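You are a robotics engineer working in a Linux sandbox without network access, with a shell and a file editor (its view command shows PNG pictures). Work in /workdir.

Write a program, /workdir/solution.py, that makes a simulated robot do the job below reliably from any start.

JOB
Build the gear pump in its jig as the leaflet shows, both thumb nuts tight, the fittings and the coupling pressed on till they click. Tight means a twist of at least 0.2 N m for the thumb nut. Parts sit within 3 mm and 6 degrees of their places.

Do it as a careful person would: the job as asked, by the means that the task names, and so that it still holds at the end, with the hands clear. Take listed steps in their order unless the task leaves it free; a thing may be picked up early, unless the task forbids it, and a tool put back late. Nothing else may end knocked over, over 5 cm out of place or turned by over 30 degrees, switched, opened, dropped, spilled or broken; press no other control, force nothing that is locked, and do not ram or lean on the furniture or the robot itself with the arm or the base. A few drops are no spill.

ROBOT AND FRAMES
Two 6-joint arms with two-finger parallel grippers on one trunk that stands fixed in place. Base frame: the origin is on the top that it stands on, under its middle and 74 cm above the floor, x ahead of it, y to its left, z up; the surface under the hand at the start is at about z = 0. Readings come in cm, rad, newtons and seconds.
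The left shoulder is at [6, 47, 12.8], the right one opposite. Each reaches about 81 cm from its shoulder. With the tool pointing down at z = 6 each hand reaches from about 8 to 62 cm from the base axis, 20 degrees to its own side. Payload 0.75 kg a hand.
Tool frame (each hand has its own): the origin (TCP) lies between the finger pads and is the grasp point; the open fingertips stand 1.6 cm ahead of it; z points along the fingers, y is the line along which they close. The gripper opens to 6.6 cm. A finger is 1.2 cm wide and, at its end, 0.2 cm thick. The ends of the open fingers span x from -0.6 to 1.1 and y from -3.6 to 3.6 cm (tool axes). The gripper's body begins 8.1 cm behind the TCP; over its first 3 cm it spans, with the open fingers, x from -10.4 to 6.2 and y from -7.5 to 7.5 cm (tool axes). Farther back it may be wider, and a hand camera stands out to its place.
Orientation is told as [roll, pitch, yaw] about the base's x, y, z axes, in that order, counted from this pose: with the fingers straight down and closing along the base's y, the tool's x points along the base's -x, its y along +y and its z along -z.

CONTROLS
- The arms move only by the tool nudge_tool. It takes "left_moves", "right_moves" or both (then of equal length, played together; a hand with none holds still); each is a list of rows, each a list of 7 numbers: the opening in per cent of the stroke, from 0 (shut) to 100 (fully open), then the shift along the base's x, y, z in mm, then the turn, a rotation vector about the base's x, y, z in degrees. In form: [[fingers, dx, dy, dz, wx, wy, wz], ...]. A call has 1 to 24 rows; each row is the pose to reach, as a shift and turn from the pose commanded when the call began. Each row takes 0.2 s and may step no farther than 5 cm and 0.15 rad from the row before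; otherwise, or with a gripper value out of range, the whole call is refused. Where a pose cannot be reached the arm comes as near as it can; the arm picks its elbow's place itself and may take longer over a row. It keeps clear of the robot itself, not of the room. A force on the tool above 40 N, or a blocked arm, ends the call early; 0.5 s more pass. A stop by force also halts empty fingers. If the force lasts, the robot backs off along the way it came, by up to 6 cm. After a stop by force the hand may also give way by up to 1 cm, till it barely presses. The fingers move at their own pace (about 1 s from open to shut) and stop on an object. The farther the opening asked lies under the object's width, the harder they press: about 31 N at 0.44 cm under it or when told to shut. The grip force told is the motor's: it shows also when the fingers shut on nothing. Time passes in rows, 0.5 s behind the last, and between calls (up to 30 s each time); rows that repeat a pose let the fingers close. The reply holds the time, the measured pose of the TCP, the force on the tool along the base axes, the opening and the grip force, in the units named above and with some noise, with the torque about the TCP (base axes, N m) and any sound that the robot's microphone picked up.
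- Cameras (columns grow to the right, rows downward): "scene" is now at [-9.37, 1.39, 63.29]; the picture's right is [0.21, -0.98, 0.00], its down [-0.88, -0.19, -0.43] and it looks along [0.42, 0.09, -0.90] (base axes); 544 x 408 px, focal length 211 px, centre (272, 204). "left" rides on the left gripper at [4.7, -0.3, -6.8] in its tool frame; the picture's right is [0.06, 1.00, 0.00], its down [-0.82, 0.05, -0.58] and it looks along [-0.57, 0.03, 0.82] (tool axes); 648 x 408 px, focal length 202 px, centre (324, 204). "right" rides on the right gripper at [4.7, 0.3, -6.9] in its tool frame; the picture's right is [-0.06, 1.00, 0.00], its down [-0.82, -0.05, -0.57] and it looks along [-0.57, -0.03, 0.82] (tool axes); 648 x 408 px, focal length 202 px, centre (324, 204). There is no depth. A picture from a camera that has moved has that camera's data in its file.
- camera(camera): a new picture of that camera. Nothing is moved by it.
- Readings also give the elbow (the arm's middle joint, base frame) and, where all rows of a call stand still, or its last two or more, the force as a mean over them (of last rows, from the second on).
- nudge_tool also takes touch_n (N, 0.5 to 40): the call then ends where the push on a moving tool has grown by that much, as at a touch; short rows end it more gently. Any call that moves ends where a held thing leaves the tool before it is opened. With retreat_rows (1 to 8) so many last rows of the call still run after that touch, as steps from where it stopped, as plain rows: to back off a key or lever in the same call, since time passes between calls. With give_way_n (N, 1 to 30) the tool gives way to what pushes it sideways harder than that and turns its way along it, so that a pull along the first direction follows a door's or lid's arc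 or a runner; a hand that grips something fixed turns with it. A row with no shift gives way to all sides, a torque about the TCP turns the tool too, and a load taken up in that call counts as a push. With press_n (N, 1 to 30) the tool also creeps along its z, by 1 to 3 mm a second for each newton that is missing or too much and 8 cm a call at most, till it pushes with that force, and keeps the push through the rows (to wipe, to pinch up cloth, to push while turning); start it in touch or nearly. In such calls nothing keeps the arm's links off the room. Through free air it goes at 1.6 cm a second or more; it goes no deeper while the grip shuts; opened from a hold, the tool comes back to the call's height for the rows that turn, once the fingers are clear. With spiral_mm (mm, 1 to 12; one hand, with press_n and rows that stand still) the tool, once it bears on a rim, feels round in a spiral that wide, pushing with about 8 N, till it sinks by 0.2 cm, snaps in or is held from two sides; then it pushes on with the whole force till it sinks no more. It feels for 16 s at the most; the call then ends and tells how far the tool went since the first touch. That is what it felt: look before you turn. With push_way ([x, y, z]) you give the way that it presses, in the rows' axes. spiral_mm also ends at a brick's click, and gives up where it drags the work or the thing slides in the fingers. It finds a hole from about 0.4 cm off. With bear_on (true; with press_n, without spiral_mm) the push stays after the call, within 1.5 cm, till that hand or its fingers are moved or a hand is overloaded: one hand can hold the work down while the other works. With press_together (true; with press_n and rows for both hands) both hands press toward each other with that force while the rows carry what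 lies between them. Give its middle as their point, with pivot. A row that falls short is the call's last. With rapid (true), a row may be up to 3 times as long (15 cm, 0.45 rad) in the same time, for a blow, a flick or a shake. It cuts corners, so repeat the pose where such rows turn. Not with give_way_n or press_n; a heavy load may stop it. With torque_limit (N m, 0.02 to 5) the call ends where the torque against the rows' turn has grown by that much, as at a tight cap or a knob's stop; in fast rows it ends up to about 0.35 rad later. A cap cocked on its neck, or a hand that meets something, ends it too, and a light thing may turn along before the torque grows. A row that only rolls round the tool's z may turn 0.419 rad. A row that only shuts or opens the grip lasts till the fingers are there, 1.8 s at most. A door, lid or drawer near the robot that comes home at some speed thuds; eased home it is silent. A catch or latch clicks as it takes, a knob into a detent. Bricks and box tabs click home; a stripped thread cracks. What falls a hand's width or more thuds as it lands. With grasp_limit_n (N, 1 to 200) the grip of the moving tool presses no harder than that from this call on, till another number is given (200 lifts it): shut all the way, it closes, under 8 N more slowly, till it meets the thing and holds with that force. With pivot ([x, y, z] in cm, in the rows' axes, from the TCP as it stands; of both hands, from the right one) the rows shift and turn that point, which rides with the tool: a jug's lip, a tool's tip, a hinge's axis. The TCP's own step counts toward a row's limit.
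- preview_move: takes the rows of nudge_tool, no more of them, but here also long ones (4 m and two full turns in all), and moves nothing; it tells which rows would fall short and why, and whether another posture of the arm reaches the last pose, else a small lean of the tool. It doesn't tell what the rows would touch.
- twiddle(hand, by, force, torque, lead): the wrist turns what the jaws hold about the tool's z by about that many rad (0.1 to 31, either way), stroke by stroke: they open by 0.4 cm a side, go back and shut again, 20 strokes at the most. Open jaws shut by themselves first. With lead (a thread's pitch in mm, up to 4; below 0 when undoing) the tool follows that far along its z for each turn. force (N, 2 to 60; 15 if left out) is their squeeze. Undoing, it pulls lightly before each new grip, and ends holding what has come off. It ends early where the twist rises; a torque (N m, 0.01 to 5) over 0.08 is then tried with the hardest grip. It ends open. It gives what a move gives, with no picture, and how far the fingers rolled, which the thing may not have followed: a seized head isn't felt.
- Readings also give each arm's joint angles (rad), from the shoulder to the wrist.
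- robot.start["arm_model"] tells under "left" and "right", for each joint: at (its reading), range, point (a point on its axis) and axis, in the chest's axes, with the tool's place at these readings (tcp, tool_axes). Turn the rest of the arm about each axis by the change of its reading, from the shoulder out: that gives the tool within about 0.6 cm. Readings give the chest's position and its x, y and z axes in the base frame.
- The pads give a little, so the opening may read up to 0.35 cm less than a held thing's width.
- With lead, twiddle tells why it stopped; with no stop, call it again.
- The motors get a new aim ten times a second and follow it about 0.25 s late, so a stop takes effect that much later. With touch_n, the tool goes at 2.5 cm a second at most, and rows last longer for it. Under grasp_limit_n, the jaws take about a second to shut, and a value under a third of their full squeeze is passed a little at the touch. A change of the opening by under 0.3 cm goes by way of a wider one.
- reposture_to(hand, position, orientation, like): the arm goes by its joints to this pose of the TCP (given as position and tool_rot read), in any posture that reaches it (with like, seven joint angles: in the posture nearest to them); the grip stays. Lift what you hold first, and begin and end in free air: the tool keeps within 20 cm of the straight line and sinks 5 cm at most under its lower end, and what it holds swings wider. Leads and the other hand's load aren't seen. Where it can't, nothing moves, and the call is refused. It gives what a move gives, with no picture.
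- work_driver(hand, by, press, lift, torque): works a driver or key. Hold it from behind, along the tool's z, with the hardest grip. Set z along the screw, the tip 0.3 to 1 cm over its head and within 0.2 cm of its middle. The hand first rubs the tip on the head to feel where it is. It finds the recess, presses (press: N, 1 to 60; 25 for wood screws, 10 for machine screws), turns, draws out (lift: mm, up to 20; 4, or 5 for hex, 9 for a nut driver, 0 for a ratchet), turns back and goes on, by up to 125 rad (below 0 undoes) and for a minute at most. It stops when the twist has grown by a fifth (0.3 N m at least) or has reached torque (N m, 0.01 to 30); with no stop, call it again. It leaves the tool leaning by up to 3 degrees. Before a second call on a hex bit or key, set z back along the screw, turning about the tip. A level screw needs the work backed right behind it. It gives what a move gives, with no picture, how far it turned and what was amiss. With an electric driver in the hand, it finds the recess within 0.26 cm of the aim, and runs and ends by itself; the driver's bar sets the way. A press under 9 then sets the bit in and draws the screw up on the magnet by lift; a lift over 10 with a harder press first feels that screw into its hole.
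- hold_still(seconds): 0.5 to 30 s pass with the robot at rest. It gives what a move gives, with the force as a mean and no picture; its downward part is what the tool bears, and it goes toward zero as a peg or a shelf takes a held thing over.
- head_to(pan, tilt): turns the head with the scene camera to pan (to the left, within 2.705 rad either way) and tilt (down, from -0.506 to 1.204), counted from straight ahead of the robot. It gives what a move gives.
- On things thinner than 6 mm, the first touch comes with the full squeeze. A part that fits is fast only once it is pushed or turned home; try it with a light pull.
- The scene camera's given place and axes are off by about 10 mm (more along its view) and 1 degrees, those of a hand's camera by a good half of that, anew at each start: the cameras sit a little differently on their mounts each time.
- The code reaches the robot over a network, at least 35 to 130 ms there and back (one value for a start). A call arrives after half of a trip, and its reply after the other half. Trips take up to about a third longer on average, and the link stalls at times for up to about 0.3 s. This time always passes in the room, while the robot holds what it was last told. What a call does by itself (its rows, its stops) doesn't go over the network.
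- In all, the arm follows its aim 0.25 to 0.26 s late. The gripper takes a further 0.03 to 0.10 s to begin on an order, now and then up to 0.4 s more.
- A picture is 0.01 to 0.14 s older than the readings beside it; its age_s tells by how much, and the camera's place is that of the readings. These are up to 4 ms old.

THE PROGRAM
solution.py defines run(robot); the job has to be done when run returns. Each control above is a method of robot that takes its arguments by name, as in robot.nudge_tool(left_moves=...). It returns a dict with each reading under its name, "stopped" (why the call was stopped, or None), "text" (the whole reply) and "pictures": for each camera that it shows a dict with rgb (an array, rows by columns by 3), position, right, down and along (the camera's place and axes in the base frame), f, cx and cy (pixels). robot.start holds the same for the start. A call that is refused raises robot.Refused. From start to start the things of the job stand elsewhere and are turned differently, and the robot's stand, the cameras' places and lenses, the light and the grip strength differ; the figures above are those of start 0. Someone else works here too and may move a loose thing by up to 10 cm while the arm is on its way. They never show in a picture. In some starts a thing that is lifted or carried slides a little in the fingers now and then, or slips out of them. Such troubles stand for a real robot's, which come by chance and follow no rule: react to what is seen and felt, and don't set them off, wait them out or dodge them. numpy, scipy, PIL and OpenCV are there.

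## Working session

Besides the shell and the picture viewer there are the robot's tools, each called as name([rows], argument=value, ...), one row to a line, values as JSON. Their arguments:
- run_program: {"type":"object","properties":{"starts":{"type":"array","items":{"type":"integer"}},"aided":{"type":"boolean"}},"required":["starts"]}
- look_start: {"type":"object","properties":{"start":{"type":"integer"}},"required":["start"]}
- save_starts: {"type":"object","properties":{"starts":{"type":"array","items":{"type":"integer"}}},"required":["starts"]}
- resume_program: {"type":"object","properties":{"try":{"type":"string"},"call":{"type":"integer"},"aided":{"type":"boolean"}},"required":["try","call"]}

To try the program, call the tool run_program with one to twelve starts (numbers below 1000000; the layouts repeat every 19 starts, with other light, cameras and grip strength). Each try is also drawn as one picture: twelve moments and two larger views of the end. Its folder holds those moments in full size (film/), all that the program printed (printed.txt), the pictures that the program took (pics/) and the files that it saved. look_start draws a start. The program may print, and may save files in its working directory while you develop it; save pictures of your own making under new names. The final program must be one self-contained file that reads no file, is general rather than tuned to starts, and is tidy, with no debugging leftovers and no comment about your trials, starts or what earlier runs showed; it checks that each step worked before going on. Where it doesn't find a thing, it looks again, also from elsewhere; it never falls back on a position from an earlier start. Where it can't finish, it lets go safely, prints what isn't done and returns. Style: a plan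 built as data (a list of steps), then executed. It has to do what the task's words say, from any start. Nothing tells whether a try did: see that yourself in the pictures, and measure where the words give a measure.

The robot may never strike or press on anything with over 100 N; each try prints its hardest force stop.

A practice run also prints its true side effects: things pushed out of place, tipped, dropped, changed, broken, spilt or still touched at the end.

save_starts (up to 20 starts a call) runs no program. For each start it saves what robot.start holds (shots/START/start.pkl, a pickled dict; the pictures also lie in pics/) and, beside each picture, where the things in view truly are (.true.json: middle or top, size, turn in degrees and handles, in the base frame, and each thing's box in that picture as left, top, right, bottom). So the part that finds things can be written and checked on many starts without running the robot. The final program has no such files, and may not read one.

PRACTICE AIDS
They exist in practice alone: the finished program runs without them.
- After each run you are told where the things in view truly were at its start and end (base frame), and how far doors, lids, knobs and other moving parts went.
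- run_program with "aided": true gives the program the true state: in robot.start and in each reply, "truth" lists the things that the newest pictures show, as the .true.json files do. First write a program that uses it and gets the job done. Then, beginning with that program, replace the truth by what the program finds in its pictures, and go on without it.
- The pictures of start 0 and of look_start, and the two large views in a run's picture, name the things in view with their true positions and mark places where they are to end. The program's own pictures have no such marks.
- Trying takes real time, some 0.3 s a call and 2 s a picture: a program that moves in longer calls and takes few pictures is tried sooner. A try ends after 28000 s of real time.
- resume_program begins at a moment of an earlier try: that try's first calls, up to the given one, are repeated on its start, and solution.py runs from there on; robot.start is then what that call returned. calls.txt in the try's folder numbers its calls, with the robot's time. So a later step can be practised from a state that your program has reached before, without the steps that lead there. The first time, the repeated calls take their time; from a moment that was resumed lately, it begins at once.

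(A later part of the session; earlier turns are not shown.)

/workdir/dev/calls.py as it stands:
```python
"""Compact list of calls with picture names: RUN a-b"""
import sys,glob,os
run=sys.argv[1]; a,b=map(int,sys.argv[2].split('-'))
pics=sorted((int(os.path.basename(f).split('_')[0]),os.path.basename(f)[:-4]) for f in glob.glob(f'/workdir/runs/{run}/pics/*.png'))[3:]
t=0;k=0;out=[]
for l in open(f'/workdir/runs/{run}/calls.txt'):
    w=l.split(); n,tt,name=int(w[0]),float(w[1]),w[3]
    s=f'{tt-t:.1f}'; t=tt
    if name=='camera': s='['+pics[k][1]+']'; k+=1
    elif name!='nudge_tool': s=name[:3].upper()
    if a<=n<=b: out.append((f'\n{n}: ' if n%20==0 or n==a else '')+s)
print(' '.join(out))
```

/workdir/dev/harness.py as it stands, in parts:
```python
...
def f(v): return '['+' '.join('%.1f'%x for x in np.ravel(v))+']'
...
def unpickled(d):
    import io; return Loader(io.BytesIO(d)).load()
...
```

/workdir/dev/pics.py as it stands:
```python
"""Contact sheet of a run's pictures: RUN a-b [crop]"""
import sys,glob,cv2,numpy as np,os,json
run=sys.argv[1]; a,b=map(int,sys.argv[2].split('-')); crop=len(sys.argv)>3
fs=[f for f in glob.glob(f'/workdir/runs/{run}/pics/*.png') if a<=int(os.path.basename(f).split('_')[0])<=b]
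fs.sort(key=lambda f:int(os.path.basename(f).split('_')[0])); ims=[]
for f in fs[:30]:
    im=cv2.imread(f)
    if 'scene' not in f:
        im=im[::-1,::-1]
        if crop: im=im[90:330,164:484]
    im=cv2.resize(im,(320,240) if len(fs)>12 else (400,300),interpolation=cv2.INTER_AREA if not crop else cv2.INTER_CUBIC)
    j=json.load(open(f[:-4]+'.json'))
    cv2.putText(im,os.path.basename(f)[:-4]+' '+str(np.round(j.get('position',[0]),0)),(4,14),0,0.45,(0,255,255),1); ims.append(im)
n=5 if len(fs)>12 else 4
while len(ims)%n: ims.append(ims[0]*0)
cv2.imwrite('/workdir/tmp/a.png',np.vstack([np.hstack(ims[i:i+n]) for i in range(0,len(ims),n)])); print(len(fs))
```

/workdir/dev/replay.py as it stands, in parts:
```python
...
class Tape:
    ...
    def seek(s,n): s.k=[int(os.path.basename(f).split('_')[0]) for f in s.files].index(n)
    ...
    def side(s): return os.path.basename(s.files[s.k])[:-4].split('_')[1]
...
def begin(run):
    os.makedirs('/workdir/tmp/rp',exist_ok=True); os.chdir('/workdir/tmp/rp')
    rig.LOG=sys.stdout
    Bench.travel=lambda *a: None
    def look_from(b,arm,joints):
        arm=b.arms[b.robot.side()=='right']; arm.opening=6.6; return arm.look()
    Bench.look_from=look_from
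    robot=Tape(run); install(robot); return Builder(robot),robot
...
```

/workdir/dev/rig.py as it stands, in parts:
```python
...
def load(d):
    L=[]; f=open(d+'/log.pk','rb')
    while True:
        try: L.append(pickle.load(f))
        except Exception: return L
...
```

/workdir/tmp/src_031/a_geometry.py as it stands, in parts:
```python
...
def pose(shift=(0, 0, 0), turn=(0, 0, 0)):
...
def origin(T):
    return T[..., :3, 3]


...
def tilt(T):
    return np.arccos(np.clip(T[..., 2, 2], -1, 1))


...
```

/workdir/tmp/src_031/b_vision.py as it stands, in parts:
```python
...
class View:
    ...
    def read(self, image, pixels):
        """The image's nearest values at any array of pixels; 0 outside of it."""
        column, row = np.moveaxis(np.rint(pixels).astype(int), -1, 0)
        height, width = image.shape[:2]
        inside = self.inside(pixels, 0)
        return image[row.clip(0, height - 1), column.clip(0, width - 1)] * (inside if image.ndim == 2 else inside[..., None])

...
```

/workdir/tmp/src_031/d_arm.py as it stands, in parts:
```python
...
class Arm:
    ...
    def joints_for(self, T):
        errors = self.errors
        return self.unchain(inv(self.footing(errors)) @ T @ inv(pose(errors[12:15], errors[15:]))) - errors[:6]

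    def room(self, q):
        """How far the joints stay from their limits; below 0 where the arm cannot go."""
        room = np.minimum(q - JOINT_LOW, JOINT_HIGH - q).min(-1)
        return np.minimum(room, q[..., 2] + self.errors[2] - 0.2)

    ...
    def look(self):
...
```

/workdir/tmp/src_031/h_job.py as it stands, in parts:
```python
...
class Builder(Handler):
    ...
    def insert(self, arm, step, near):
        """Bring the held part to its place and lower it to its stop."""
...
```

```bash
cd /workdir; for n in 83 88 89; do (./py dev/replay.py 031_start$n > tmp/rp$n.txt 2>&1 &) ; done; sleep 100; for n in 83 88 89; do echo == $n; grep -v stands tmp/rp$n.txt | cut -c1-220; done; cat dev/rig.py
```

```text
== 83
  #1 c7 fit fingers [8.7 -0.7 -10.6 0.3 -0.2 -0.1] sup 0.99 n106
  #2 c9 fit jig [1.2 4.9 3.1 -0.2 1.3 0.4] sup 1.00 n343
  #3 c12 fit jig [-0.8 0.8 -3.8 0.1 -1.0 0.1] sup 0.97 n344
  #4 c16 fit jig [-4.6 -3.1 1.5 -0.8 0.8 0.0] sup 1.00 n326
  #5 c19 fit jig [0.5 -0.1 0.6 0.0 0.0 -0.0] sup 1.00 n367
  #6 c21 fit jig [-0.6 -0.8 -0.5 -0.0 0.1 0.1] sup 1.00 n369
  #7 c24 fit jig [0.2 0.1 0.3 -0.1 0.0 -0.0] sup 1.00 n346
  #8 c28 fit jig [0.6 -0.1 0.0 0.0 -0.1 -0.0] sup 1.00 n355
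  #9 c28 fit fingers [-1.0 1.6 -7.8 -0.2 -0.7 0.2] sup 0.99 n106
  #10 c32 fit jig [2.6 -23.8 -6.8 -2.0 -0.8 -2.4] sup 0.92 n364
  #11 c35 fit jig [-1.3 0.4 0.9 0.6 0.4 0.7] sup 0.90 n350
  #12 c37 fit jig [4.0 0.2 -1.8 -0.0 1.0 0.0] sup 0.98 n314
  #13 c40 fit jig [0.9 3.8 2.8 0.7 0.7 0.1] sup 0.99 n338
  #14 c42 fit jig [-0.8 0.2 0.8 0.2 0.4 0.0] sup 0.99 n345
  #15 c45 fit jig [-0.7 -0.7 0.0 -0.1 -0.1 -0.1] sup 0.90 n346
  #16 c47 fit jig [0.5 0.6 0.6 -0.0 0.2 -0.1] sup 0.98 n324
  #17 c82 fit jig [-4.4 -6.4 1.1 0.2 0.3 -1.1] sup 0.99 n373
left errors [0.0 -0.8 0.1 1.4 -0.5 0.3 0.0 -0.6 1.2 0.5 0.6 0.0 0.5 -0.3 -0.2 0.1 0.0 0.0] mount [-9.0 0.6 10.5 -0.3 0.2 0.1]
    [0.0 0.5 0.9 0.2 0.0 -0.1] [34.2 3.1 19.3]
    [0.2 -0.3 -0.4 -0.2 -0.7 0.1] [11.3 -7.4 21.9]
    [-0.5 -0.4 -0.7 -0.1 0.1 0.0] [35.1 12.7 17.6]
    [0.3 0.4 0.4 0.1 0.0 -0.0] [34.2 4.6 19.9]
    [-0.4 -0.5 -0.5 -0.0 0.1 0.0] [35.0 6.8 21.5]
    [0.0 0.1 0.1 -0.1 0.0 -0.0] [32.1 12.9 21.7]
    [0.3 -0.0 0.0 0.0 -0.0 -0.0] [34.7 8.7 14.2]
right errors [0.8 0.2 0.2 -0.8 -2.5 -0.1 -0.0 0.6 3.3 -0.2 0.0 0.1 -0.6 0.6 -1.3 -0.1 0.3 -0.0] mount [0.2 -1.6 7.2 0.2 0.7 -0.2]
    [0.0 0.2 0.5 0.0 -1.3 -0.1] [11.7 -12.0 21.4]
    [-0.3 -0.7 0.2 0.1 -0.9 0.2] [11.3 -7.7 20.2]
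    [2.0 0.7 -1.3 0.1 0.2 0.3] [8.5 -18.8 15.1]
    [0.3 0.8 -0.5 0.1 0.2 0.0] [11.7 -20.1 18.5]
    [-0.4 -0.1 0.4 0.0 0.2 0.0] [11.3 -18.2 15.3]
    [-0.3 -0.4 0.0 -0.1 -0.2 -0.1] [12.5 -6.6 21.5]
    [0.1 0.3 0.3 -0.0 0.2 -0.0] [10.3 -6.3 19.5]
[27.0 -5.8 0.0]
== 88
  #1 c7 fit fingers [-0.7 3.0 0.7 -0.1 -0.0 -0.0] sup 1.00 n106
  #2 c10 fit jig [13.5 3.4 -3.7 -0.8 3.3 0.6] sup 1.00 n373
  #3 c13 fit jig [1.5 -9.0 -1.1 -0.3 -0.5 -0.5] sup 0.96 n253
  #4 c15 fit jig [-1.5 0.6 -2.6 0.5 -0.3 0.2] sup 0.97 n333
  #5 c18 fit jig [1.5 0.6 0.3 -0.1 -0.6 -0.3] sup 0.98 n308
  #6 c21 fit jig [-0.8 1.3 -0.0 0.0 -0.3 0.1] sup 1.00 n353
  #7 c23 fit jig [-0.4 0.5 0.8 0.0 -0.3 -0.2] sup 0.99 n301
  #8 c26 fit jig [-0.8 -0.3 -0.3 -0.2 -0.3 -0.0] sup 0.95 n367
  #9 c26 fit fingers [-0.4 -2.2 -0.4 -0.3 -0.2 -0.2] sup 1.00 n106
  #10 c31 fit jig [0.5 -15.6 -2.6 -2.2 -3.0 -4.6] sup 0.98 n343
  #11 c35 fit jig [-1.1 3.9 1.2 -0.3 0.2 0.1] sup 0.99 n370
  #12 c38 fit jig [1.6 0.9 -0.1 0.2 -0.0 0.1] sup 0.97 n311
  #13 c40 fit jig [-0.1 0.8 -0.1 0.1 -0.1 0.0] sup 0.96 n284
  #14 c43 fit jig [0.4 1.5 -0.7 0.1 0.1 -0.1] sup 0.98 n327
  #15 c45 fit jig [0.5 -0.2 0.1 0.1 0.3 -0.1] sup 0.99 n337
  #16 c48 fit jig [1.1 -0.0 -0.2 -0.1 -0.1 -0.1] sup 0.99 n315
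  #17 c80 fit jig [-11.9 -3.7 -14.3 0.3 -0.8 -0.2] sup 0.98 n371
left errors [-0.7 -0.2 -0.1 2.6 -0.8 0.0 -0.1 0.9 1.0 0.3 0.1 -0.0 1.0 0.6 -0.9 0.2 -0.1 0.0] mount [0.6 -2.8 -0.8 0.1 0.0 0.0]
    [-0.3 0.1 -0.2 -0.1 0.3 0.0] [35.0 -4.4 17.1]
    [3.3 -3.9 -2.4 -0.5 -0.0 -0.5] [16.4 11.8 14.2]
    [0.1 -0.3 0.0 0.1 -0.1 0.1] [33.1 19.5 12.9]
    [1.3 0.2 -0.6 -0.2 0.1 -0.2] [16.1 -3.1 15.2]
    [-0.0 0.1 -0.0 0.0 -0.0 0.0] [34.8 6.0 17.2]
    [-0.1 0.3 0.5 0.1 -0.2 -0.1] [20.0 5.3 18.4]
    [-0.4 -0.4 -0.4 -0.1 -0.2 -0.0] [41.1 17.3 13.4]
right errors [-0.5 -0.2 -0.4 2.7 -1.1 -4.2 0.1 -0.9 1.1 0.3 0.4 -0.0 0.3 -0.5 -0.9 0.1 0.1 -0.1] mount [0.1 2.7 0.3 0.3 0.2 0.2]
    [-0.2 -0.4 0.1 0.0 -0.1 0.0] [37.2 -7.6 13.9]
    [-0.4 -0.4 0.3 -0.1 -0.1 0.1] [45.0 -18.0 16.7]
    [0.6 0.2 -0.4 0.1 -0.0 0.1] [18.8 -19.2 15.0]
    [-0.3 0.3 -0.1 0.1 -0.1 0.0] [17.6 -1.8 21.6]
    [-0.0 1.2 -0.9 0.0 0.0 -0.0] [41.4 -26.2 20.6]
    [0.2 -0.0 0.2 0.0 0.2 -0.0] [27.3 -21.7 21.8]
    [0.7 -0.1 -0.3 -0.1 -0.0 -0.1] [17.0 5.5 19.3]
[37.0 -5.6 0.0]
== 89
  #1 c7 fit fingers [0.7 -4.4 -5.1 0.4 0.1 0.2] sup 1.00 n106
  #2 c10 fit jig [-1.6 -3.4 -5.7 1.3 -0.6 2.1] sup 0.98 n373
  #3 c12 fit jig [0.2 -3.0 4.8 -2.7 0.4 -0.8] sup 0.92 n300
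  #4 c15 fit jig [-0.9 -2.0 1.2 -0.3 0.1 -0.1] sup 0.90 n358
  #5 c17 fit jig [0.7 -0.4 2.0 -0.1 -0.1 0.0] sup 0.96 n334
  #6 c22 fit jig [0.2 1.3 -0.4 -0.0 0.0 -0.0] sup 0.96 n322
  #7 c24 fit jig [0.2 0.7 -0.8 0.2 0.2 -0.0] sup 0.98 n346
  #8 c27 fit jig [-0.0 -0.5 -0.7 0.0 -0.2 0.1] sup 0.95 n347
  #9 c27 fit fingers [-3.3 1.3 1.8 0.2 0.1 -0.4] sup 0.99 n106
  #10 c32 fit jig [9.1 5.7 -2.4 -0.5 -0.8 -1.3] sup 0.98 n335
  #11 c35 fit jig [5.1 5.0 -0.9 0.9 -0.5 0.5] sup 0.88 n282
  #12 c37 fit jig [-2.8 -0.7 -5.5 -0.4 -0.3 0.1] sup 0.89 n361
  #13 c40 fit jig [-1.1 -3.4 -2.0 -0.0 0.2 0.1] sup 0.96 n306
  #14 c42 fit jig [0.5 -0.1 -1.7 -0.1 -0.5 -0.2] sup 0.98 n364
  #15 c45 fit jig [-0.2 -0.2 0.8 0.0 -0.2 -0.1] sup 0.87 n426
  #16 c47 fit jig [0.7 0.6 -0.2 0.2 -0.2 0.3] sup 0.94 n311
  #17 c82 fit jig [2.4 5.2 4.9 0.3 -0.6 -0.0] sup 0.97 n376
left errors [0.5 0.2 0.1 -1.8 0.5 2.6 -0.0 3.0 1.4 -0.1 -0.4 0.0 -0.1 -0.4 -1.2 -0.2 0.1 0.1] mount [-0.5 3.8 5.2 -0.4 -0.1 -0.2]
    [-0.3 0.3 0.0 -0.0 0.1 0.0] [28.1 6.9 20.1]
    [0.9 -0.4 -0.8 -0.2 0.0 -0.1] [5.9 16.0 17.9]
    [0.4 -0.9 -0.1 -0.1 -0.2 -0.1] [15.7 26.7 17.9]
    [-0.1 -0.3 0.1 0.0 0.0 0.0] [25.0 29.4 13.8]
    [0.1 0.2 0.1 -0.1 -0.1 0.0] [34.3 -0.4 17.2]
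    [0.1 0.3 -0.2 0.1 0.2 -0.0] [16.7 10.5 16.6]
    [-0.1 -0.5 -0.5 -0.0 -0.2 0.1] [32.0 28.6 15.5]
right errors [-0.7 0.5 -0.1 2.2 0.5 -2.7 0.0 -3.0 0.7 0.4 -0.2 -0.0 0.4 0.3 -1.5 -0.2 0.1 -0.1] mount [3.4 -1.1 -1.8 -0.2 -0.1 0.4]
    [-0.1 -0.2 0.7 -0.0 0.3 -0.0] [22.8 0.5 18.5]
    [1.0 2.2 -1.5 0.1 -0.1 0.1] [12.7 -15.9 17.1]
    [-0.3 2.7 -1.9 0.1 0.0 -0.1] [27.4 -20.8 16.0]
    [0.1 -0.7 -0.4 0.1 0.1 0.1] [14.4 -1.5 18.3]
    [0.1 0.7 -0.9 0.0 -0.1 -0.1] [33.9 -16.9 19.8]
    [-0.2 -0.3 0.6 0.0 -0.1 -0.1] [33.3 2.7 13.8]
    [0.6 0.4 -0.4 0.2 -0.1 0.3] [11.1 -7.6 19.5]
[26.4 4.0 0.0]
"""Logging proxy for development."""
import pickle,time,sys,os,numpy as np
class Proxy:
    def __init__(s,robot):
        s._r=robot; s.start=robot.start; s.Refused=robot.Refused; s.seen={}; s.n=0; s.f=open('log.pk','wb'); s.tag=''
        s._note(robot.start); pickle.dump(('start',{},robot.start,''),s.f)
    def _note(s,r):
        if r.get('truth'):
            s.now=r['truth']
            for t in s.now: s.seen[(t['name'],round(t['centre'][0]),round(t['centre'][1]))]=t
    def __getattr__(s,name):
        fn=getattr(s._r,name)
        def call(**kw):
            s.n+=1
            w=time.time(); r=fn(**kw); s._note(r); s.last=r; s.tag=(w,time.time())
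            pickle.dump((name,kw,r,s.tag),s.f); s.f.flush()
            return r
        return call
def load(d):
    L=[]; f=open(d+'/log.pk','rb')
    while True:
        try: L.append(pickle.load(f))
        except Exception: return L
LOG=None
def say(*a,**k):
    global LOG
    if LOG is None: LOG=open('dbg.txt','w')
    print(*a,file=LOG,flush=True,**k)
np.set_printoptions(precision=2,suppress=True,linewidth=200)
def start_no():
    return int(os.path.basename(os.getcwd()).split('start')[1])
def all_truth(n):
    import json; th={}
    for c in ['scene','right','left']:
        for t in json.load(open(f'/workdir/shots/{n%19}/pics/000_{c}.true.json'))['things']: th[(t['name'],round(t['centre'][0]),round(t['centre'][1]))]=t
    return th
```

```bash
cd /workdir; cat runs/031_start89/printed.txt; ./py dev/calls.py 031_start89 470-900; sed -n 500,560p runs/031_start89/calls.txt | cut -c1-200
```

```text
Fitting the thumb nut: the thumb nut has left the fingers.
Fitting the thumb nut: the thumb nut has left the fingers.
Fitting the thumb nut: the thumb nut has left the fingers.
Fitting the thumb nut: the thumb nut has left the fingers.
The pump is built.

470: 3.4 1.0 1.3 5.4 4.0 1.3 3.4 1.0 1.1 1.4 
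480: 6.2 4.1 1.2 3.5 1.0 1.0 1.2 5.5 3.8 1.3 3.4 1.0 1.0 1.3 5.4 3.9 1.2 3.4 1.1 1.2 
500: 5.4 3.9 1.2 3.5 1.4 5.9 4.3 2.3 1.6 REP 5.6 4.2 [561_left] 3.9 [563_left] 5.6 3.4 [566_left] 24.2 [569_left] 
520: 1.4 1.3 [572_left] 1.4 1.4 1.5 1.6 1.2 1.4 1.6 REP 4.9 [582_left] 3.0 [584_left] 5.6 1.8 [587_left] 19.8 1.3 
540: [591_left] 2.9 [593_left] 1.2 [595_left] 5.5 0.8 [598_left] 2.0 [600_left] 3.6 [602_left] 7.3 4.9 [605_left] 5.6 2.4 [608_left] 1.9 [610_left] 
560: 35.4 2.1 [614_left] 3.1 [616_left] 4.7 [618_left] 34.5 [620_left] 1.9 [622_left] 4.3 [625_left] 2.1 [627_left] 2.6 [629_left] 1.2 [631_left] 1.3 
580: [633_left] 2.9 [635_left] 4.1 2.8 [638_right] 2.4 [640_right] 4.5 [642_right] 2.3 [644_right] 2.0 [646_right] 2.2 [648_right] 2.8 [650_right] 2.9 [652_right] 
600: 2.9 HEA [655_scene] 14.2 1.8 [658_right] 2.6 [660_right] 3.1 [662_right] 34.9 3.6 [666_left] 1.5 1.2 [669_left] 1.4 1.0 1.4 1.1 
620: 1.4 1.5 1.0 1.0 1.1 1.0 1.0 1.1 1.0 1.5 1.6 [685_left] REP 3.7 4.2 [689_right] 1.6 1.3 [692_right] 1.4 
640: 1.0 1.4 1.1 1.4 1.5 2.1 1.6 1.7 REP 5.2 [705_right] 5.6 1.2 [708_right] 4.8 [710_right] 15.5 4.1 [713_right] 1.5 
660: [715_right] 5.5 0.9 [718_right] 1.9 [720_right] 3.9 [722_right] 1.7 [724_right] 8.8 2.9 [727_right] 5.5 [730_right] 4.3 [732_right] 14.8 [734_right] 1.5 
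680: 1.4 [737_right] 1.6 1.4 1.5 1.4 5.6 4.5 [744_right] 1.5 [746_right] 1.4 [748_right] 2.3 1.4 1.1 1.0 1.0 1.1 1.2 
700: 1.7 5.5 1.3 4.0 [761_left] 1.5 1.3 [764_left] 1.3 1.5 1.4 1.4 2.1 [770_left] 1.9 [772_left] 1.9 [774_left] 1.7 1.3 
720: [777_left] 1.4 1.1 [780_left] 1.1 1.0 1.1 1.0 1.0 1.1 1.0 4.2 1.2 3.5 1.0 1.4 5.5 4.0 1.2 3.5 
740: 1.0 1.0 1.3 5.4 3.8 1.3 3.4 1.4 5.5 3.8 1.2 3.6 1.2 5.4 3.9 1.2 3.4 1.1 1.0 1.4 
760: 5.5 3.8 1.2 3.6 1.2 5.6 4.1 1.4 1.7 REP 5.5 [830_left] 5.5 1.9 [833_left] 2.3 [835_left] 20.3 4.4 [838_left] 
780: 2.0 [840_left] 5.5 1.2 [843_left] 2.1 [845_left] 1.3 [847_left] 4.4 3.9 [850_right] 5.6 4.5 [853_left] 2.7 [855_left] 3.9 [857_left] 34.2 
800: 4.6 [861_right] 1.4 1.2 [864_right] 1.5 1.0 1.1 1.4 1.1 1.4 2.0 1.0 1.0 1.1 1.0 1.0 1.3 1.6 [879_right] 
820: REP 2.5 [882_right] 1.5 1.2 [885_right] 1.4 1.4 1.4 1.5 2.6 [891_right] 1.2 [893_right] 1.4 [895_right] 1.7 1.2 [898_right] 1.6 
840: [900_right] 1.1 1.0 1.2 1.1 1.0 1.5 1.0 1.1 1.0 1.0 1.1 1.0 1.0 1.1 1.0 1.2 1.7 [918_right] 4.2 
860: [920_right] 1.7 1.2 [923_right] 1.4 1.4 1.5 1.4 4.5 [930_right] 3.7 [932_right] 1.5 [934_right] 1.8 1.2 [937_right] 1.5 [939_right] 1.1 
880: 1.0 1.0 1.2 1.0 1.1 1.4 1.0 1.1 1.1 1.0 1.0 1.0 1.1 1.1 1.0 1.1 1.2 1.6 [959_right] 4.5 
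900: [961_right]
500 727.9 s nudge_tool
501 731.8 s nudge_tool
502 733.0 s nudge_tool
503 736.5 s nudge_tool
504 737.9 s nudge_tool
505 743.8 s nudge_tool
506 748.1 s nudge_tool
507 750.4 s nudge_tool
508 752.0 s nudge_tool
509 753.4 s reposture_to
510 759.0 s nudge_tool
511 763.2 s nudge_tool
512 763.3 s camera
513 767.2 s nudge_tool
514 767.3 s camera
515 772.9 s nudge_tool
516 776.3 s nudge_tool
517 776.4 s camera
518 800.6 s nudge_tool
519 800.7 s camera
520 802.1 s nudge_tool
521 803.4 s nudge_tool
522 803.5 s camera
523 804.9 s nudge_tool
524 806.3 s nudge_tool
525 807.8 s nudge_tool
526 809.4 s nudge_tool
527 810.6 s nudge_tool
528 812.0 s nudge_tool
529 813.6 s nudge_tool
530 815.0 s reposture_to
531 819.9 s nudge_tool
532 820.0 s camera
533 823.0 s nudge_tool
534 823.2 s camera
535 828.8 s nudge_tool
536 830.6 s nudge_tool
537 830.8 s camera
538 850.6 s nudge_tool
539 851.9 s nudge_tool
540 852.0 s camera
541 854.9 s nudge_tool
542 855.0 s camera
543 856.2 s nudge_tool
544 856.3 s camera
545 861.8 s nudge_tool
546 862.6 s nudge_tool
547 862.8 s camera
548 864.8 s nudge_tool
549 865.0 s camera
550 868.6 s nudge_tool
551 868.7 s camera
552 876.0 s nudge_tool
553 880.9 s nudge_tool
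554 881.0 s camera
555 886.6 s nudge_tool
556 889.0 s nudge_tool
557 889.1 s camera
558 891.0 s nudge_tool
559 891.1 s camera
560 926.5 s nudge_tool
```

```bash
cd /workdir; ./py dev/calls.py 031_start89 420-512; ./py dev/pics.py 031_start89 490-600 c
```

```text
420: 1.0 1.0 1.5 1.0 1.0 1.5 1.0 [471_right] 1.1 1.1 1.0 1.0 1.1 1.0 1.0 1.1 1.2 1.4 [482_right] 5.4 
440: 5.4 1.3 [486_left] 1.4 1.3 [490_left] 1.3 1.1 1.0 1.4 1.5 1.4 4.9 [498_left] 1.2 [500_left] 2.5 [502_left] 1.7 1.3 
460: [505_left] 1.5 [507_left] 1.1 1.1 1.0 1.1 1.0 4.8 1.7 3.4 1.0 1.3 5.4 4.0 1.3 3.4 1.0 1.1 1.4 
480: 6.2 4.1 1.2 3.5 1.0 1.0 1.2 5.5 3.8 1.3 3.4 1.0 1.0 1.3 5.4 3.9 1.2 3.4 1.1 1.2 
500: 5.4 3.9 1.2 3.5 1.4 5.9 4.3 2.3 1.6 REP 5.6 4.2 [561_left]
19
```

View /workdir/tmp/a.png

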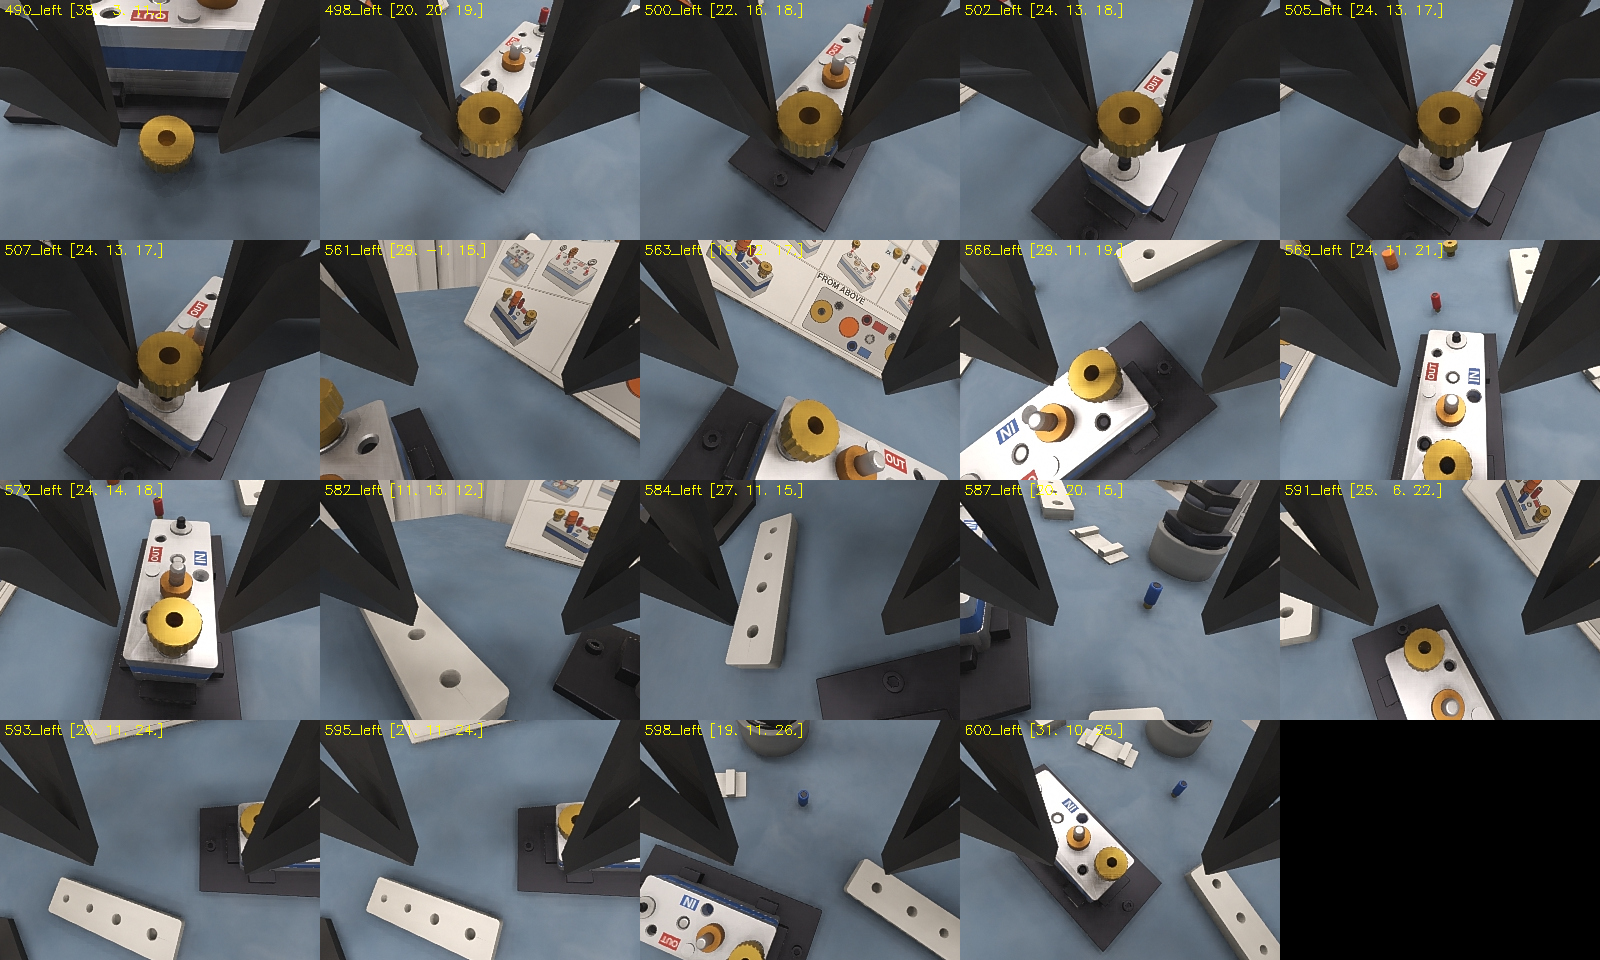

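```bash
cd /workdir; cat runs/031_start83/printed.txt; ./py dev/calls.py 031_start83 560-760; ./py dev/pics.py 031_start83 690-790 c
```

```text
Fitting the dowel: the dowel does not go in.
Fitting the thumb nut: the thumb nut was missed by the fingers.
Fitting the thumb nut: the thumb nut was missed by the fingers.
Fitting the thumb nut: the thumb nut was missed by the fingers.
Fitting the thumb nut: the thumb nut was missed by the fingers.
The pump is built.

560: 1.4 [609_left] 1.0 1.0 1.4 1.0 1.0 1.0 1.0 1.0 1.0 1.6 1.4 [621_left] 4.9 3.6 [625_right] 1.3 1.2 [628_right] 
580: 1.3 1.4 1.4 1.4 2.8 [634_right] 1.2 [636_right] 1.6 [638_right] 1.9 1.2 [641_right] 1.5 [643_right] 1.1 1.0 1.0 4.6 1.1 
600: 3.4 1.0 1.0 1.2 5.4 3.9 1.6 3.4 1.0 1.0 1.6 5.4 3.9 1.2 3.4 1.0 1.0 1.2 5.3 4.0 
620: 1.6 3.4 1.1 1.0 1.2 5.4 3.8 1.2 3.4 1.0 1.0 1.2 5.4 3.8 1.6 3.4 1.0 1.0 1.2 5.8 
640: 1.0 1.0 1.0 1.0 2.0 1.4 [698_right] REP 3.3 [701_right] 1.6 1.0 [704_right] 1.0 1.0 0.9 1.0 1.0 1.5 REP 
660: 2.4 [713_right] 3.6 [715_right] 4.5 [717_right] 16.6 3.8 [721_right] 5.7 2.2 1.2 [725_right] 1.3 1.0 1.0 1.0 1.5 REP 4.0 
680: [733_right] 2.6 [735_right] 3.7 [737_right] 13.1 [739_right] 1.4 1.2 [742_right] 0.9 1.0 1.0 1.4 REP 4.4 [750_right] 4.6 [752_right] 2.4 
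700: [754_right] 16.4 [756_right] 1.3 0.8 [759_right] 0.9 0.8 1.0 1.4 REP 2.2 [766_right] 2.0 [768_right] 4.4 [770_right] 12.7 [772_right] 1.6 
720: 1.2 [776_right] 1.3 1.4 1.2 1.4 3.5 [782_right] 1.2 [784_right] 2.5 [786_right] 1.8 1.2 [789_right] 1.5 [791_right] 1.0 1.0 1.0 
740: 1.0 1.0 4.8 1.2 3.4 1.0 1.0 1.4 5.3 3.8 1.6 3.4 1.0 1.0 1.2 5.4 3.8 1.6 3.4 1.2 
760: 5.5
27
```

View /workdir/tmp/a.png

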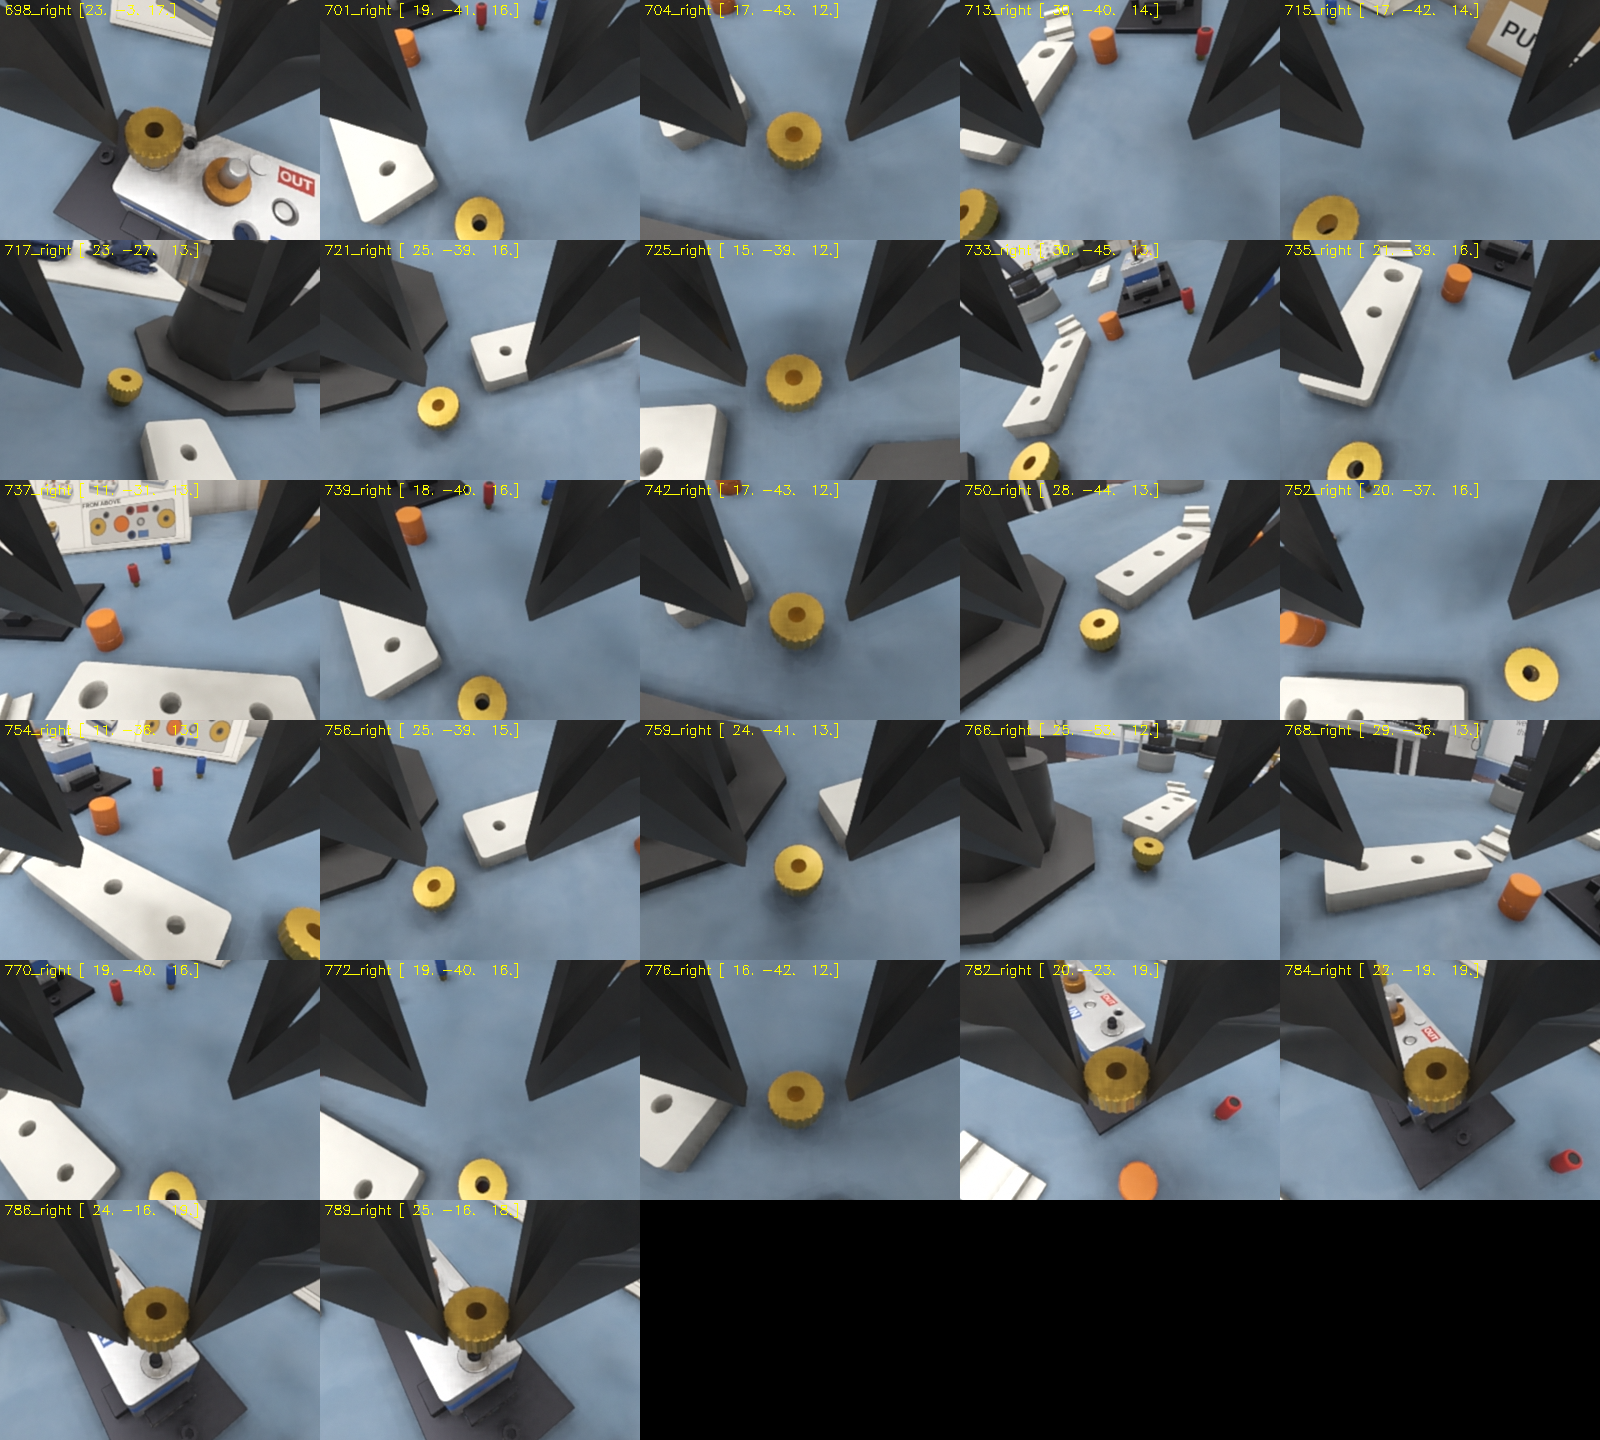

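```bash
cd /workdir; cat > tmp/j1.py <<'E'
import sys; sys.path.insert(0,'/workdir/dev')
from replay import *
run=sys.argv[1]
b,robot=begin(run)
b=unpickled(open(f'/workdir/tmp/rp/{run}.pk','rb').read())
for n in map(int,sys.argv[2:]):
    robot.seek(n); arm=b.arms[robot.side()=='right']; v=arm.look()
    print(n,np.round(arm.joints,3),'room %.3f'%arm.room(arm.joints),f(origin(arm.tool)),'lean %.1f'%(180-57.3*tilt(arm.tool)))
    T=pose(-2*Z)@arm.tool; print('    2cm lower',np.round(arm.joints_for(T),3))
print(robot.start['arm_model']['right']['range'])
E
./py tmp/j1.py 031_start83 704 725 742 759 776; grep -h "out of reach" runs/0[23]*/dbg.txt | cut -c1-200 | sort | uniq -c | sort -rn | head -20
```

```text
704 [ 0.48 -0.28  2.47  0.02  0.98 -0.55] room 0.276 [20.0 -39.2 5.0] lean 0.1
    2cm lower [ 0.49 -0.21  2.51  0.02  0.87 -0.55]
725 [ 0.48 -0.27  2.46  0.02  1.    0.48] room 0.289 [20.1 -39.2 5.1] lean 1.3
    2cm lower [ 0.48 -0.2   2.5   0.03  0.89  0.48]
742 [ 0.49 -0.29  2.48  0.03  0.98 -0.58] room 0.270 [19.9 -39.1 5.0] lean 0.4
    2cm lower [ 0.49 -0.22  2.52  0.03  0.87 -0.58]
759 [ 0.49 -0.3   2.43  0.01  1.07 -2.32] room 0.321 [20.0 -39.2 6.4] lean 0.9
    2cm lower [ 0.5  -0.24  2.47  0.01  0.96 -2.32]
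776 [ 0.45 -0.27  2.47  0.06  0.99 -0.09] room 0.284 [20.0 -39.1 5.0] lean 2.1
    2cm lower [ 0.45 -0.2   2.5   0.06  0.89 -0.09]
[[-3.05433, 3.05433], [-1.81514, 1.22173], [0.0, 0.0], [0.03491, 3.10669], [-3.05433, 3.05433], [-1.8326, 2.19911], [-3.05433, 3.05433]]
      1   c857 ! {'right hand out of reach, approached as far as the arm can': "row 15 (row 15: the arm would meet the robot's body; short by 0.9 cm and 0.035 rad)"}
      1   c56 ! {'left hand out of reach, approached as far as the arm can': "row 2 (row 2: the arm would meet the robot's body; short by 3.0 cm and 0.07 rad)"}
      1   c54 ! {'left hand out of reach, approached as far as the arm can': "row 18 (row 18: the arm would meet the robot's body; short by 1.2 cm and 0.035 rad)"}
      1   c289 ! {'left hand out of reach, approached as far as the arm can': "row 19 (row 19: the arm would meet the robot's body; short by 1.6 cm and 0.017 rad)"}
      1   c212 ! {'right hand out of reach, approached as far as the arm can': "row 3 (row 3: the arm would meet the robot's body; short by 1.8 cm and 0.035 rad)"}
```

```bash
cd /workdir; ./py dev/calls.py 031_start88 560-800; ./py dev/pics.py 031_start88 630-800
```

```text
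560: 1.0 1.0 1.0 1.1 1.0 1.0 1.0 1.0 1.0 1.1 1.0 1.3 1.2 1.0 [622_left] REP 4.6 5.4 0.9 [627_right] 
580: 1.4 1.2 [630_right] 1.4 1.4 1.4 1.4 5.3 [636_right] 1.5 [638_right] 4.3 [640_right] 1.8 1.2 [644_right] 1.5 1.0 [647_right] 1.1 
600: 1.0 1.0 1.0 1.0 1.2 1.0 1.0 1.0 1.0 4.6 1.2 3.6 1.0 1.0 1.5 5.4 3.9 1.2 3.4 1.0 
620: 1.0 1.4 6.9 1.1 1.0 1.0 1.1 1.0 1.0 1.0 1.0 1.0 1.0 1.1 1.0 1.0 1.0 1.0 1.0 1.0 
640: 1.0 1.0 1.3 2.1 1.0 1.0 1.5 4.7 1.0 1.0 1.0 1.0 1.0 1.0 1.0 1.1 1.0 1.0 1.0 1.0 
660: 1.0 1.0 1.1 1.0 1.1 1.0 1.0 1.2 2.0 1.1 1.4 5.4 3.8 1.4 3.5 1.1 1.3 1.5 1.4 1.4 
680: REP 2.0 [733_right] 4.9 [735_right] 3.4 [737_right] 18.1 5.4 1.6 [742_left] 5.5 2.0 [745_left] 2.7 [747_left] 1.4 [749_left] 2.6 [751_left] 
700: 4.6 4.1 [754_right] 4.4 [756_right] 3.4 [758_right] 4.9 [760_right] 31.4 3.4 [764_right] 4.4 [766_right] 5.1 [768_right] 30.4 4.6 [771_left] 5.5 
720: 3.2 [774_left] 2.1 [776_left] 35.5 4.9 [780_left] 5.4 1.3 [783_left] 2.2 [785_left] 2.4 [787_left] 2.4 [789_left] 3.0 [791_left] 2.1 [793_left] 
740: 2.4 [795_left] 3.9 5.4 4.0 [799_right] 3.3 [801_right] 1.2 [803_right] 2.1 [805_right] 2.4 [807_right] 3.5 [809_right] 4.2 [811_right] 3.8 [813_right] 
760: 3.0 HEA [816_scene] 11.1 5.0 [819_right] 4.0 [821_right] 4.1 [823_right] 34.3 [825_right] 1.4 1.2 [828_right] 1.3 1.4 1.0 1.4 1.4 
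780: 1.3 1.5 1.6 REP 4.2 5.7 1.2 [842_left] 3.9 [844_left] 5.5 5.4 [847_left] 21.5 4.1 [850_left] 5.6 1.3 [853_left] 2.1 
800: [855_left]
33
```

View /workdir/tmp/a.png

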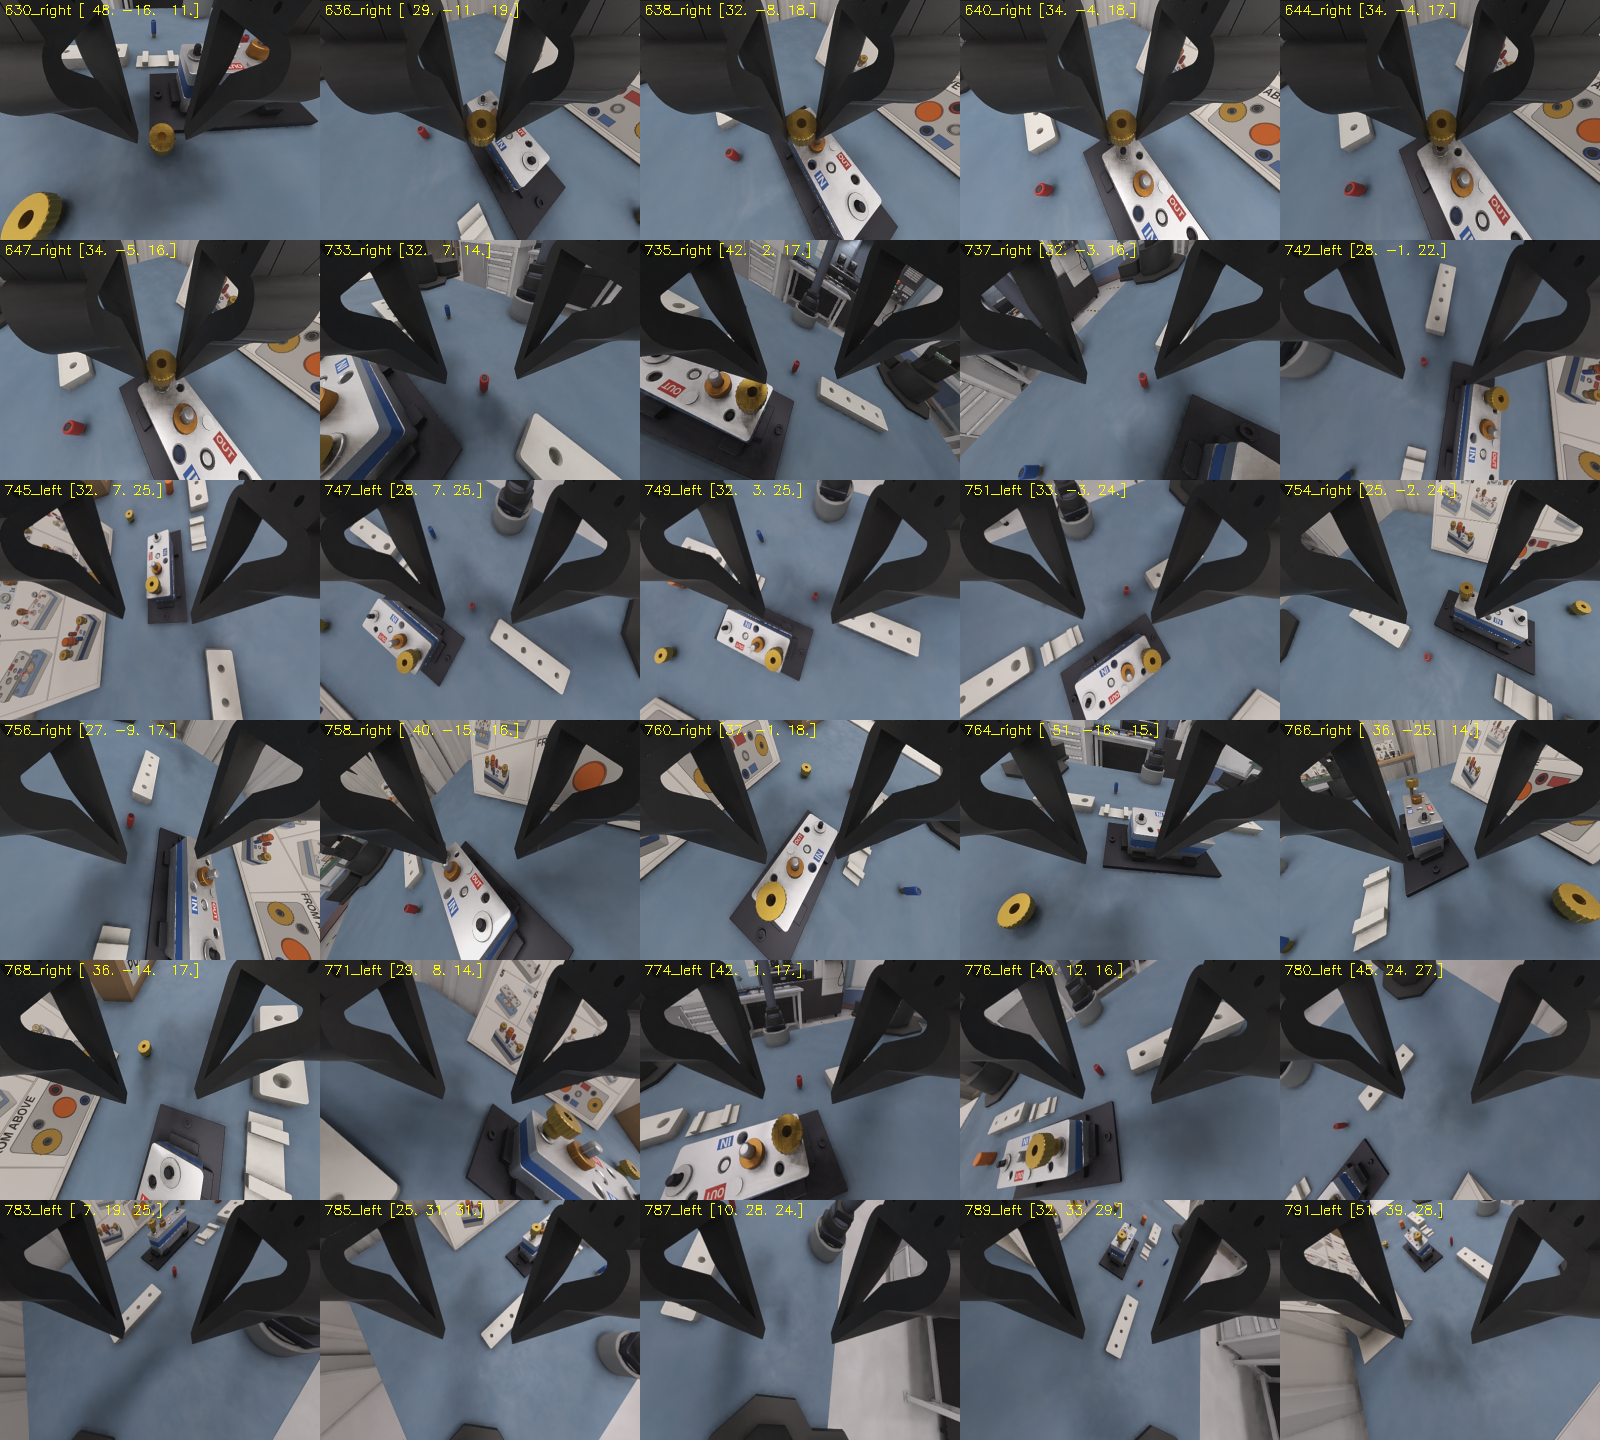

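```bash
cd /workdir; cat > tmp/n1.py <<'E'
import sys,glob; sys.path.insert(0,'/workdir/dev')
import rig, numpy as np
from scipy.spatial.transform import Rotation as R
for d in sys.argv[1:]:
    L=rig.load('/workdir/runs/'+d); print('==',d)
    idx=[i for i,(n,kw,r,t) in enumerate(L) if 'torque_limit' in kw]
    groups=np.split(np.array(idx),np.flatnonzero(np.diff(idx)>30)+1)
    for g in groups:
        side=[k for k in L[g[0]][1] if k.endswith('moves')][0].split('_')[0]
        p0=np.array(L[g[0]-1][2][side+'_position']); print(' nut',side,p0)
        for i in range(g[0]-3,g[-1]+2):
            n,kw,r,t=L[i]
            if n!='nudge_tool': continue
            rows=np.array(kw[side+'_moves'])
            print('  ',i,'ROLL' if 'torque_limit' in kw else 'back' if 'rapid' in kw else '    ',len(rows),'g%3.0f'%rows[-1,0],np.round(rows[-1,1:4],1),'pos',np.round(10*(np.array(r[side+'_position'])-p0),1),'F',r[side+'_wrist_force'],'T',r[side+'_ft_torque'],'w',r[side+'_gripper_width'],'q7',r[side+'_joint angles'][-1],(r['stopped'] or '')[:30])
E
./py tmp/n1.py 030_start70 | cut -c1-190 | head -110
```

```text
Traceback (most recent call last):
  File "/workdir/tmp/n1.py", line 5, in <module>
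    L=rig.load('/workdir/runs/'+d); print('==',d)
  File "/workdir/dev/rig.py", line 20, in load
    L=[]; f=open(d+'/log.pk','rb')
            ~~~~^^^^^^^^^^^^^^^^^^
FileNotFoundError: [Errno 2] No such file or directory: '/workdir/runs/030_start70/log.pk'
```

```bash
cd /workdir; ls runs/*/log.pk; df -h . | tail -1; ls runs/030_start70; ls runs | wc -l; du -sh runs
```

```text
runs/009_start1/log.pk
runs/009_start9/log.pk
runs/010_start16/log.pk
runs/011_start16/log.pk
runs/012_start16/log.pk
runs/013_start16/log.pk
runs/014_start0/log.pk
runs/014_start16/log.pk
runs/014_start2/log.pk
runs/015_start16/log.pk
runs/016_start16/log.pk
runs/017_start16/log.pk
runs/018_start16/log.pk
runs/019_start16/log.pk
runs/020_start16/log.pk
runs/021_start16/log.pk
runs/022_start16/log.pk
runs/023_start16/log.pk
runs/024_start2/log.pk
runs/025_start3/log.pk
runs/026_start15/log.pk
runs/027_start38/log.pk
runs/027_start39/log.pk
runs/027_start40/log.pk
runs/027_start41/log.pk
runs/027_start42/log.pk
runs/027_start43/log.pk
runs/027_start44/log.pk
runs/027_start45/log.pk
runs/027_start46/log.pk
runs/027_start47/log.pk
runs/028_start48/log.pk
runs/028_start49/log.pk
runs/028_start50/log.pk
runs/028_start51/log.pk
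runs/028_start52/log.pk
runs/028_start53/log.pk
runs/028_start54/log.pk
runs/028_start55/log.pk
runs/028_start56/log.pk
runs/029_start58/log.pk
runs/029_start59/log.pk
runs/029_start60/log.pk
runs/029_start62/log.pk
runs/029_start63/log.pk
runs/029_start64/log.pk
runs/029_start65/log.pk
runs/029_start66/log.pk
runs/029_start67/log.pk
runs/029_start68/log.pk
/dev/vda        252G  6.0G   76G   8% /
calls.txt
ck
dbg.txt
film.png
fits
gauge
printed.txt
solution.py
98
4.0G	runs
```

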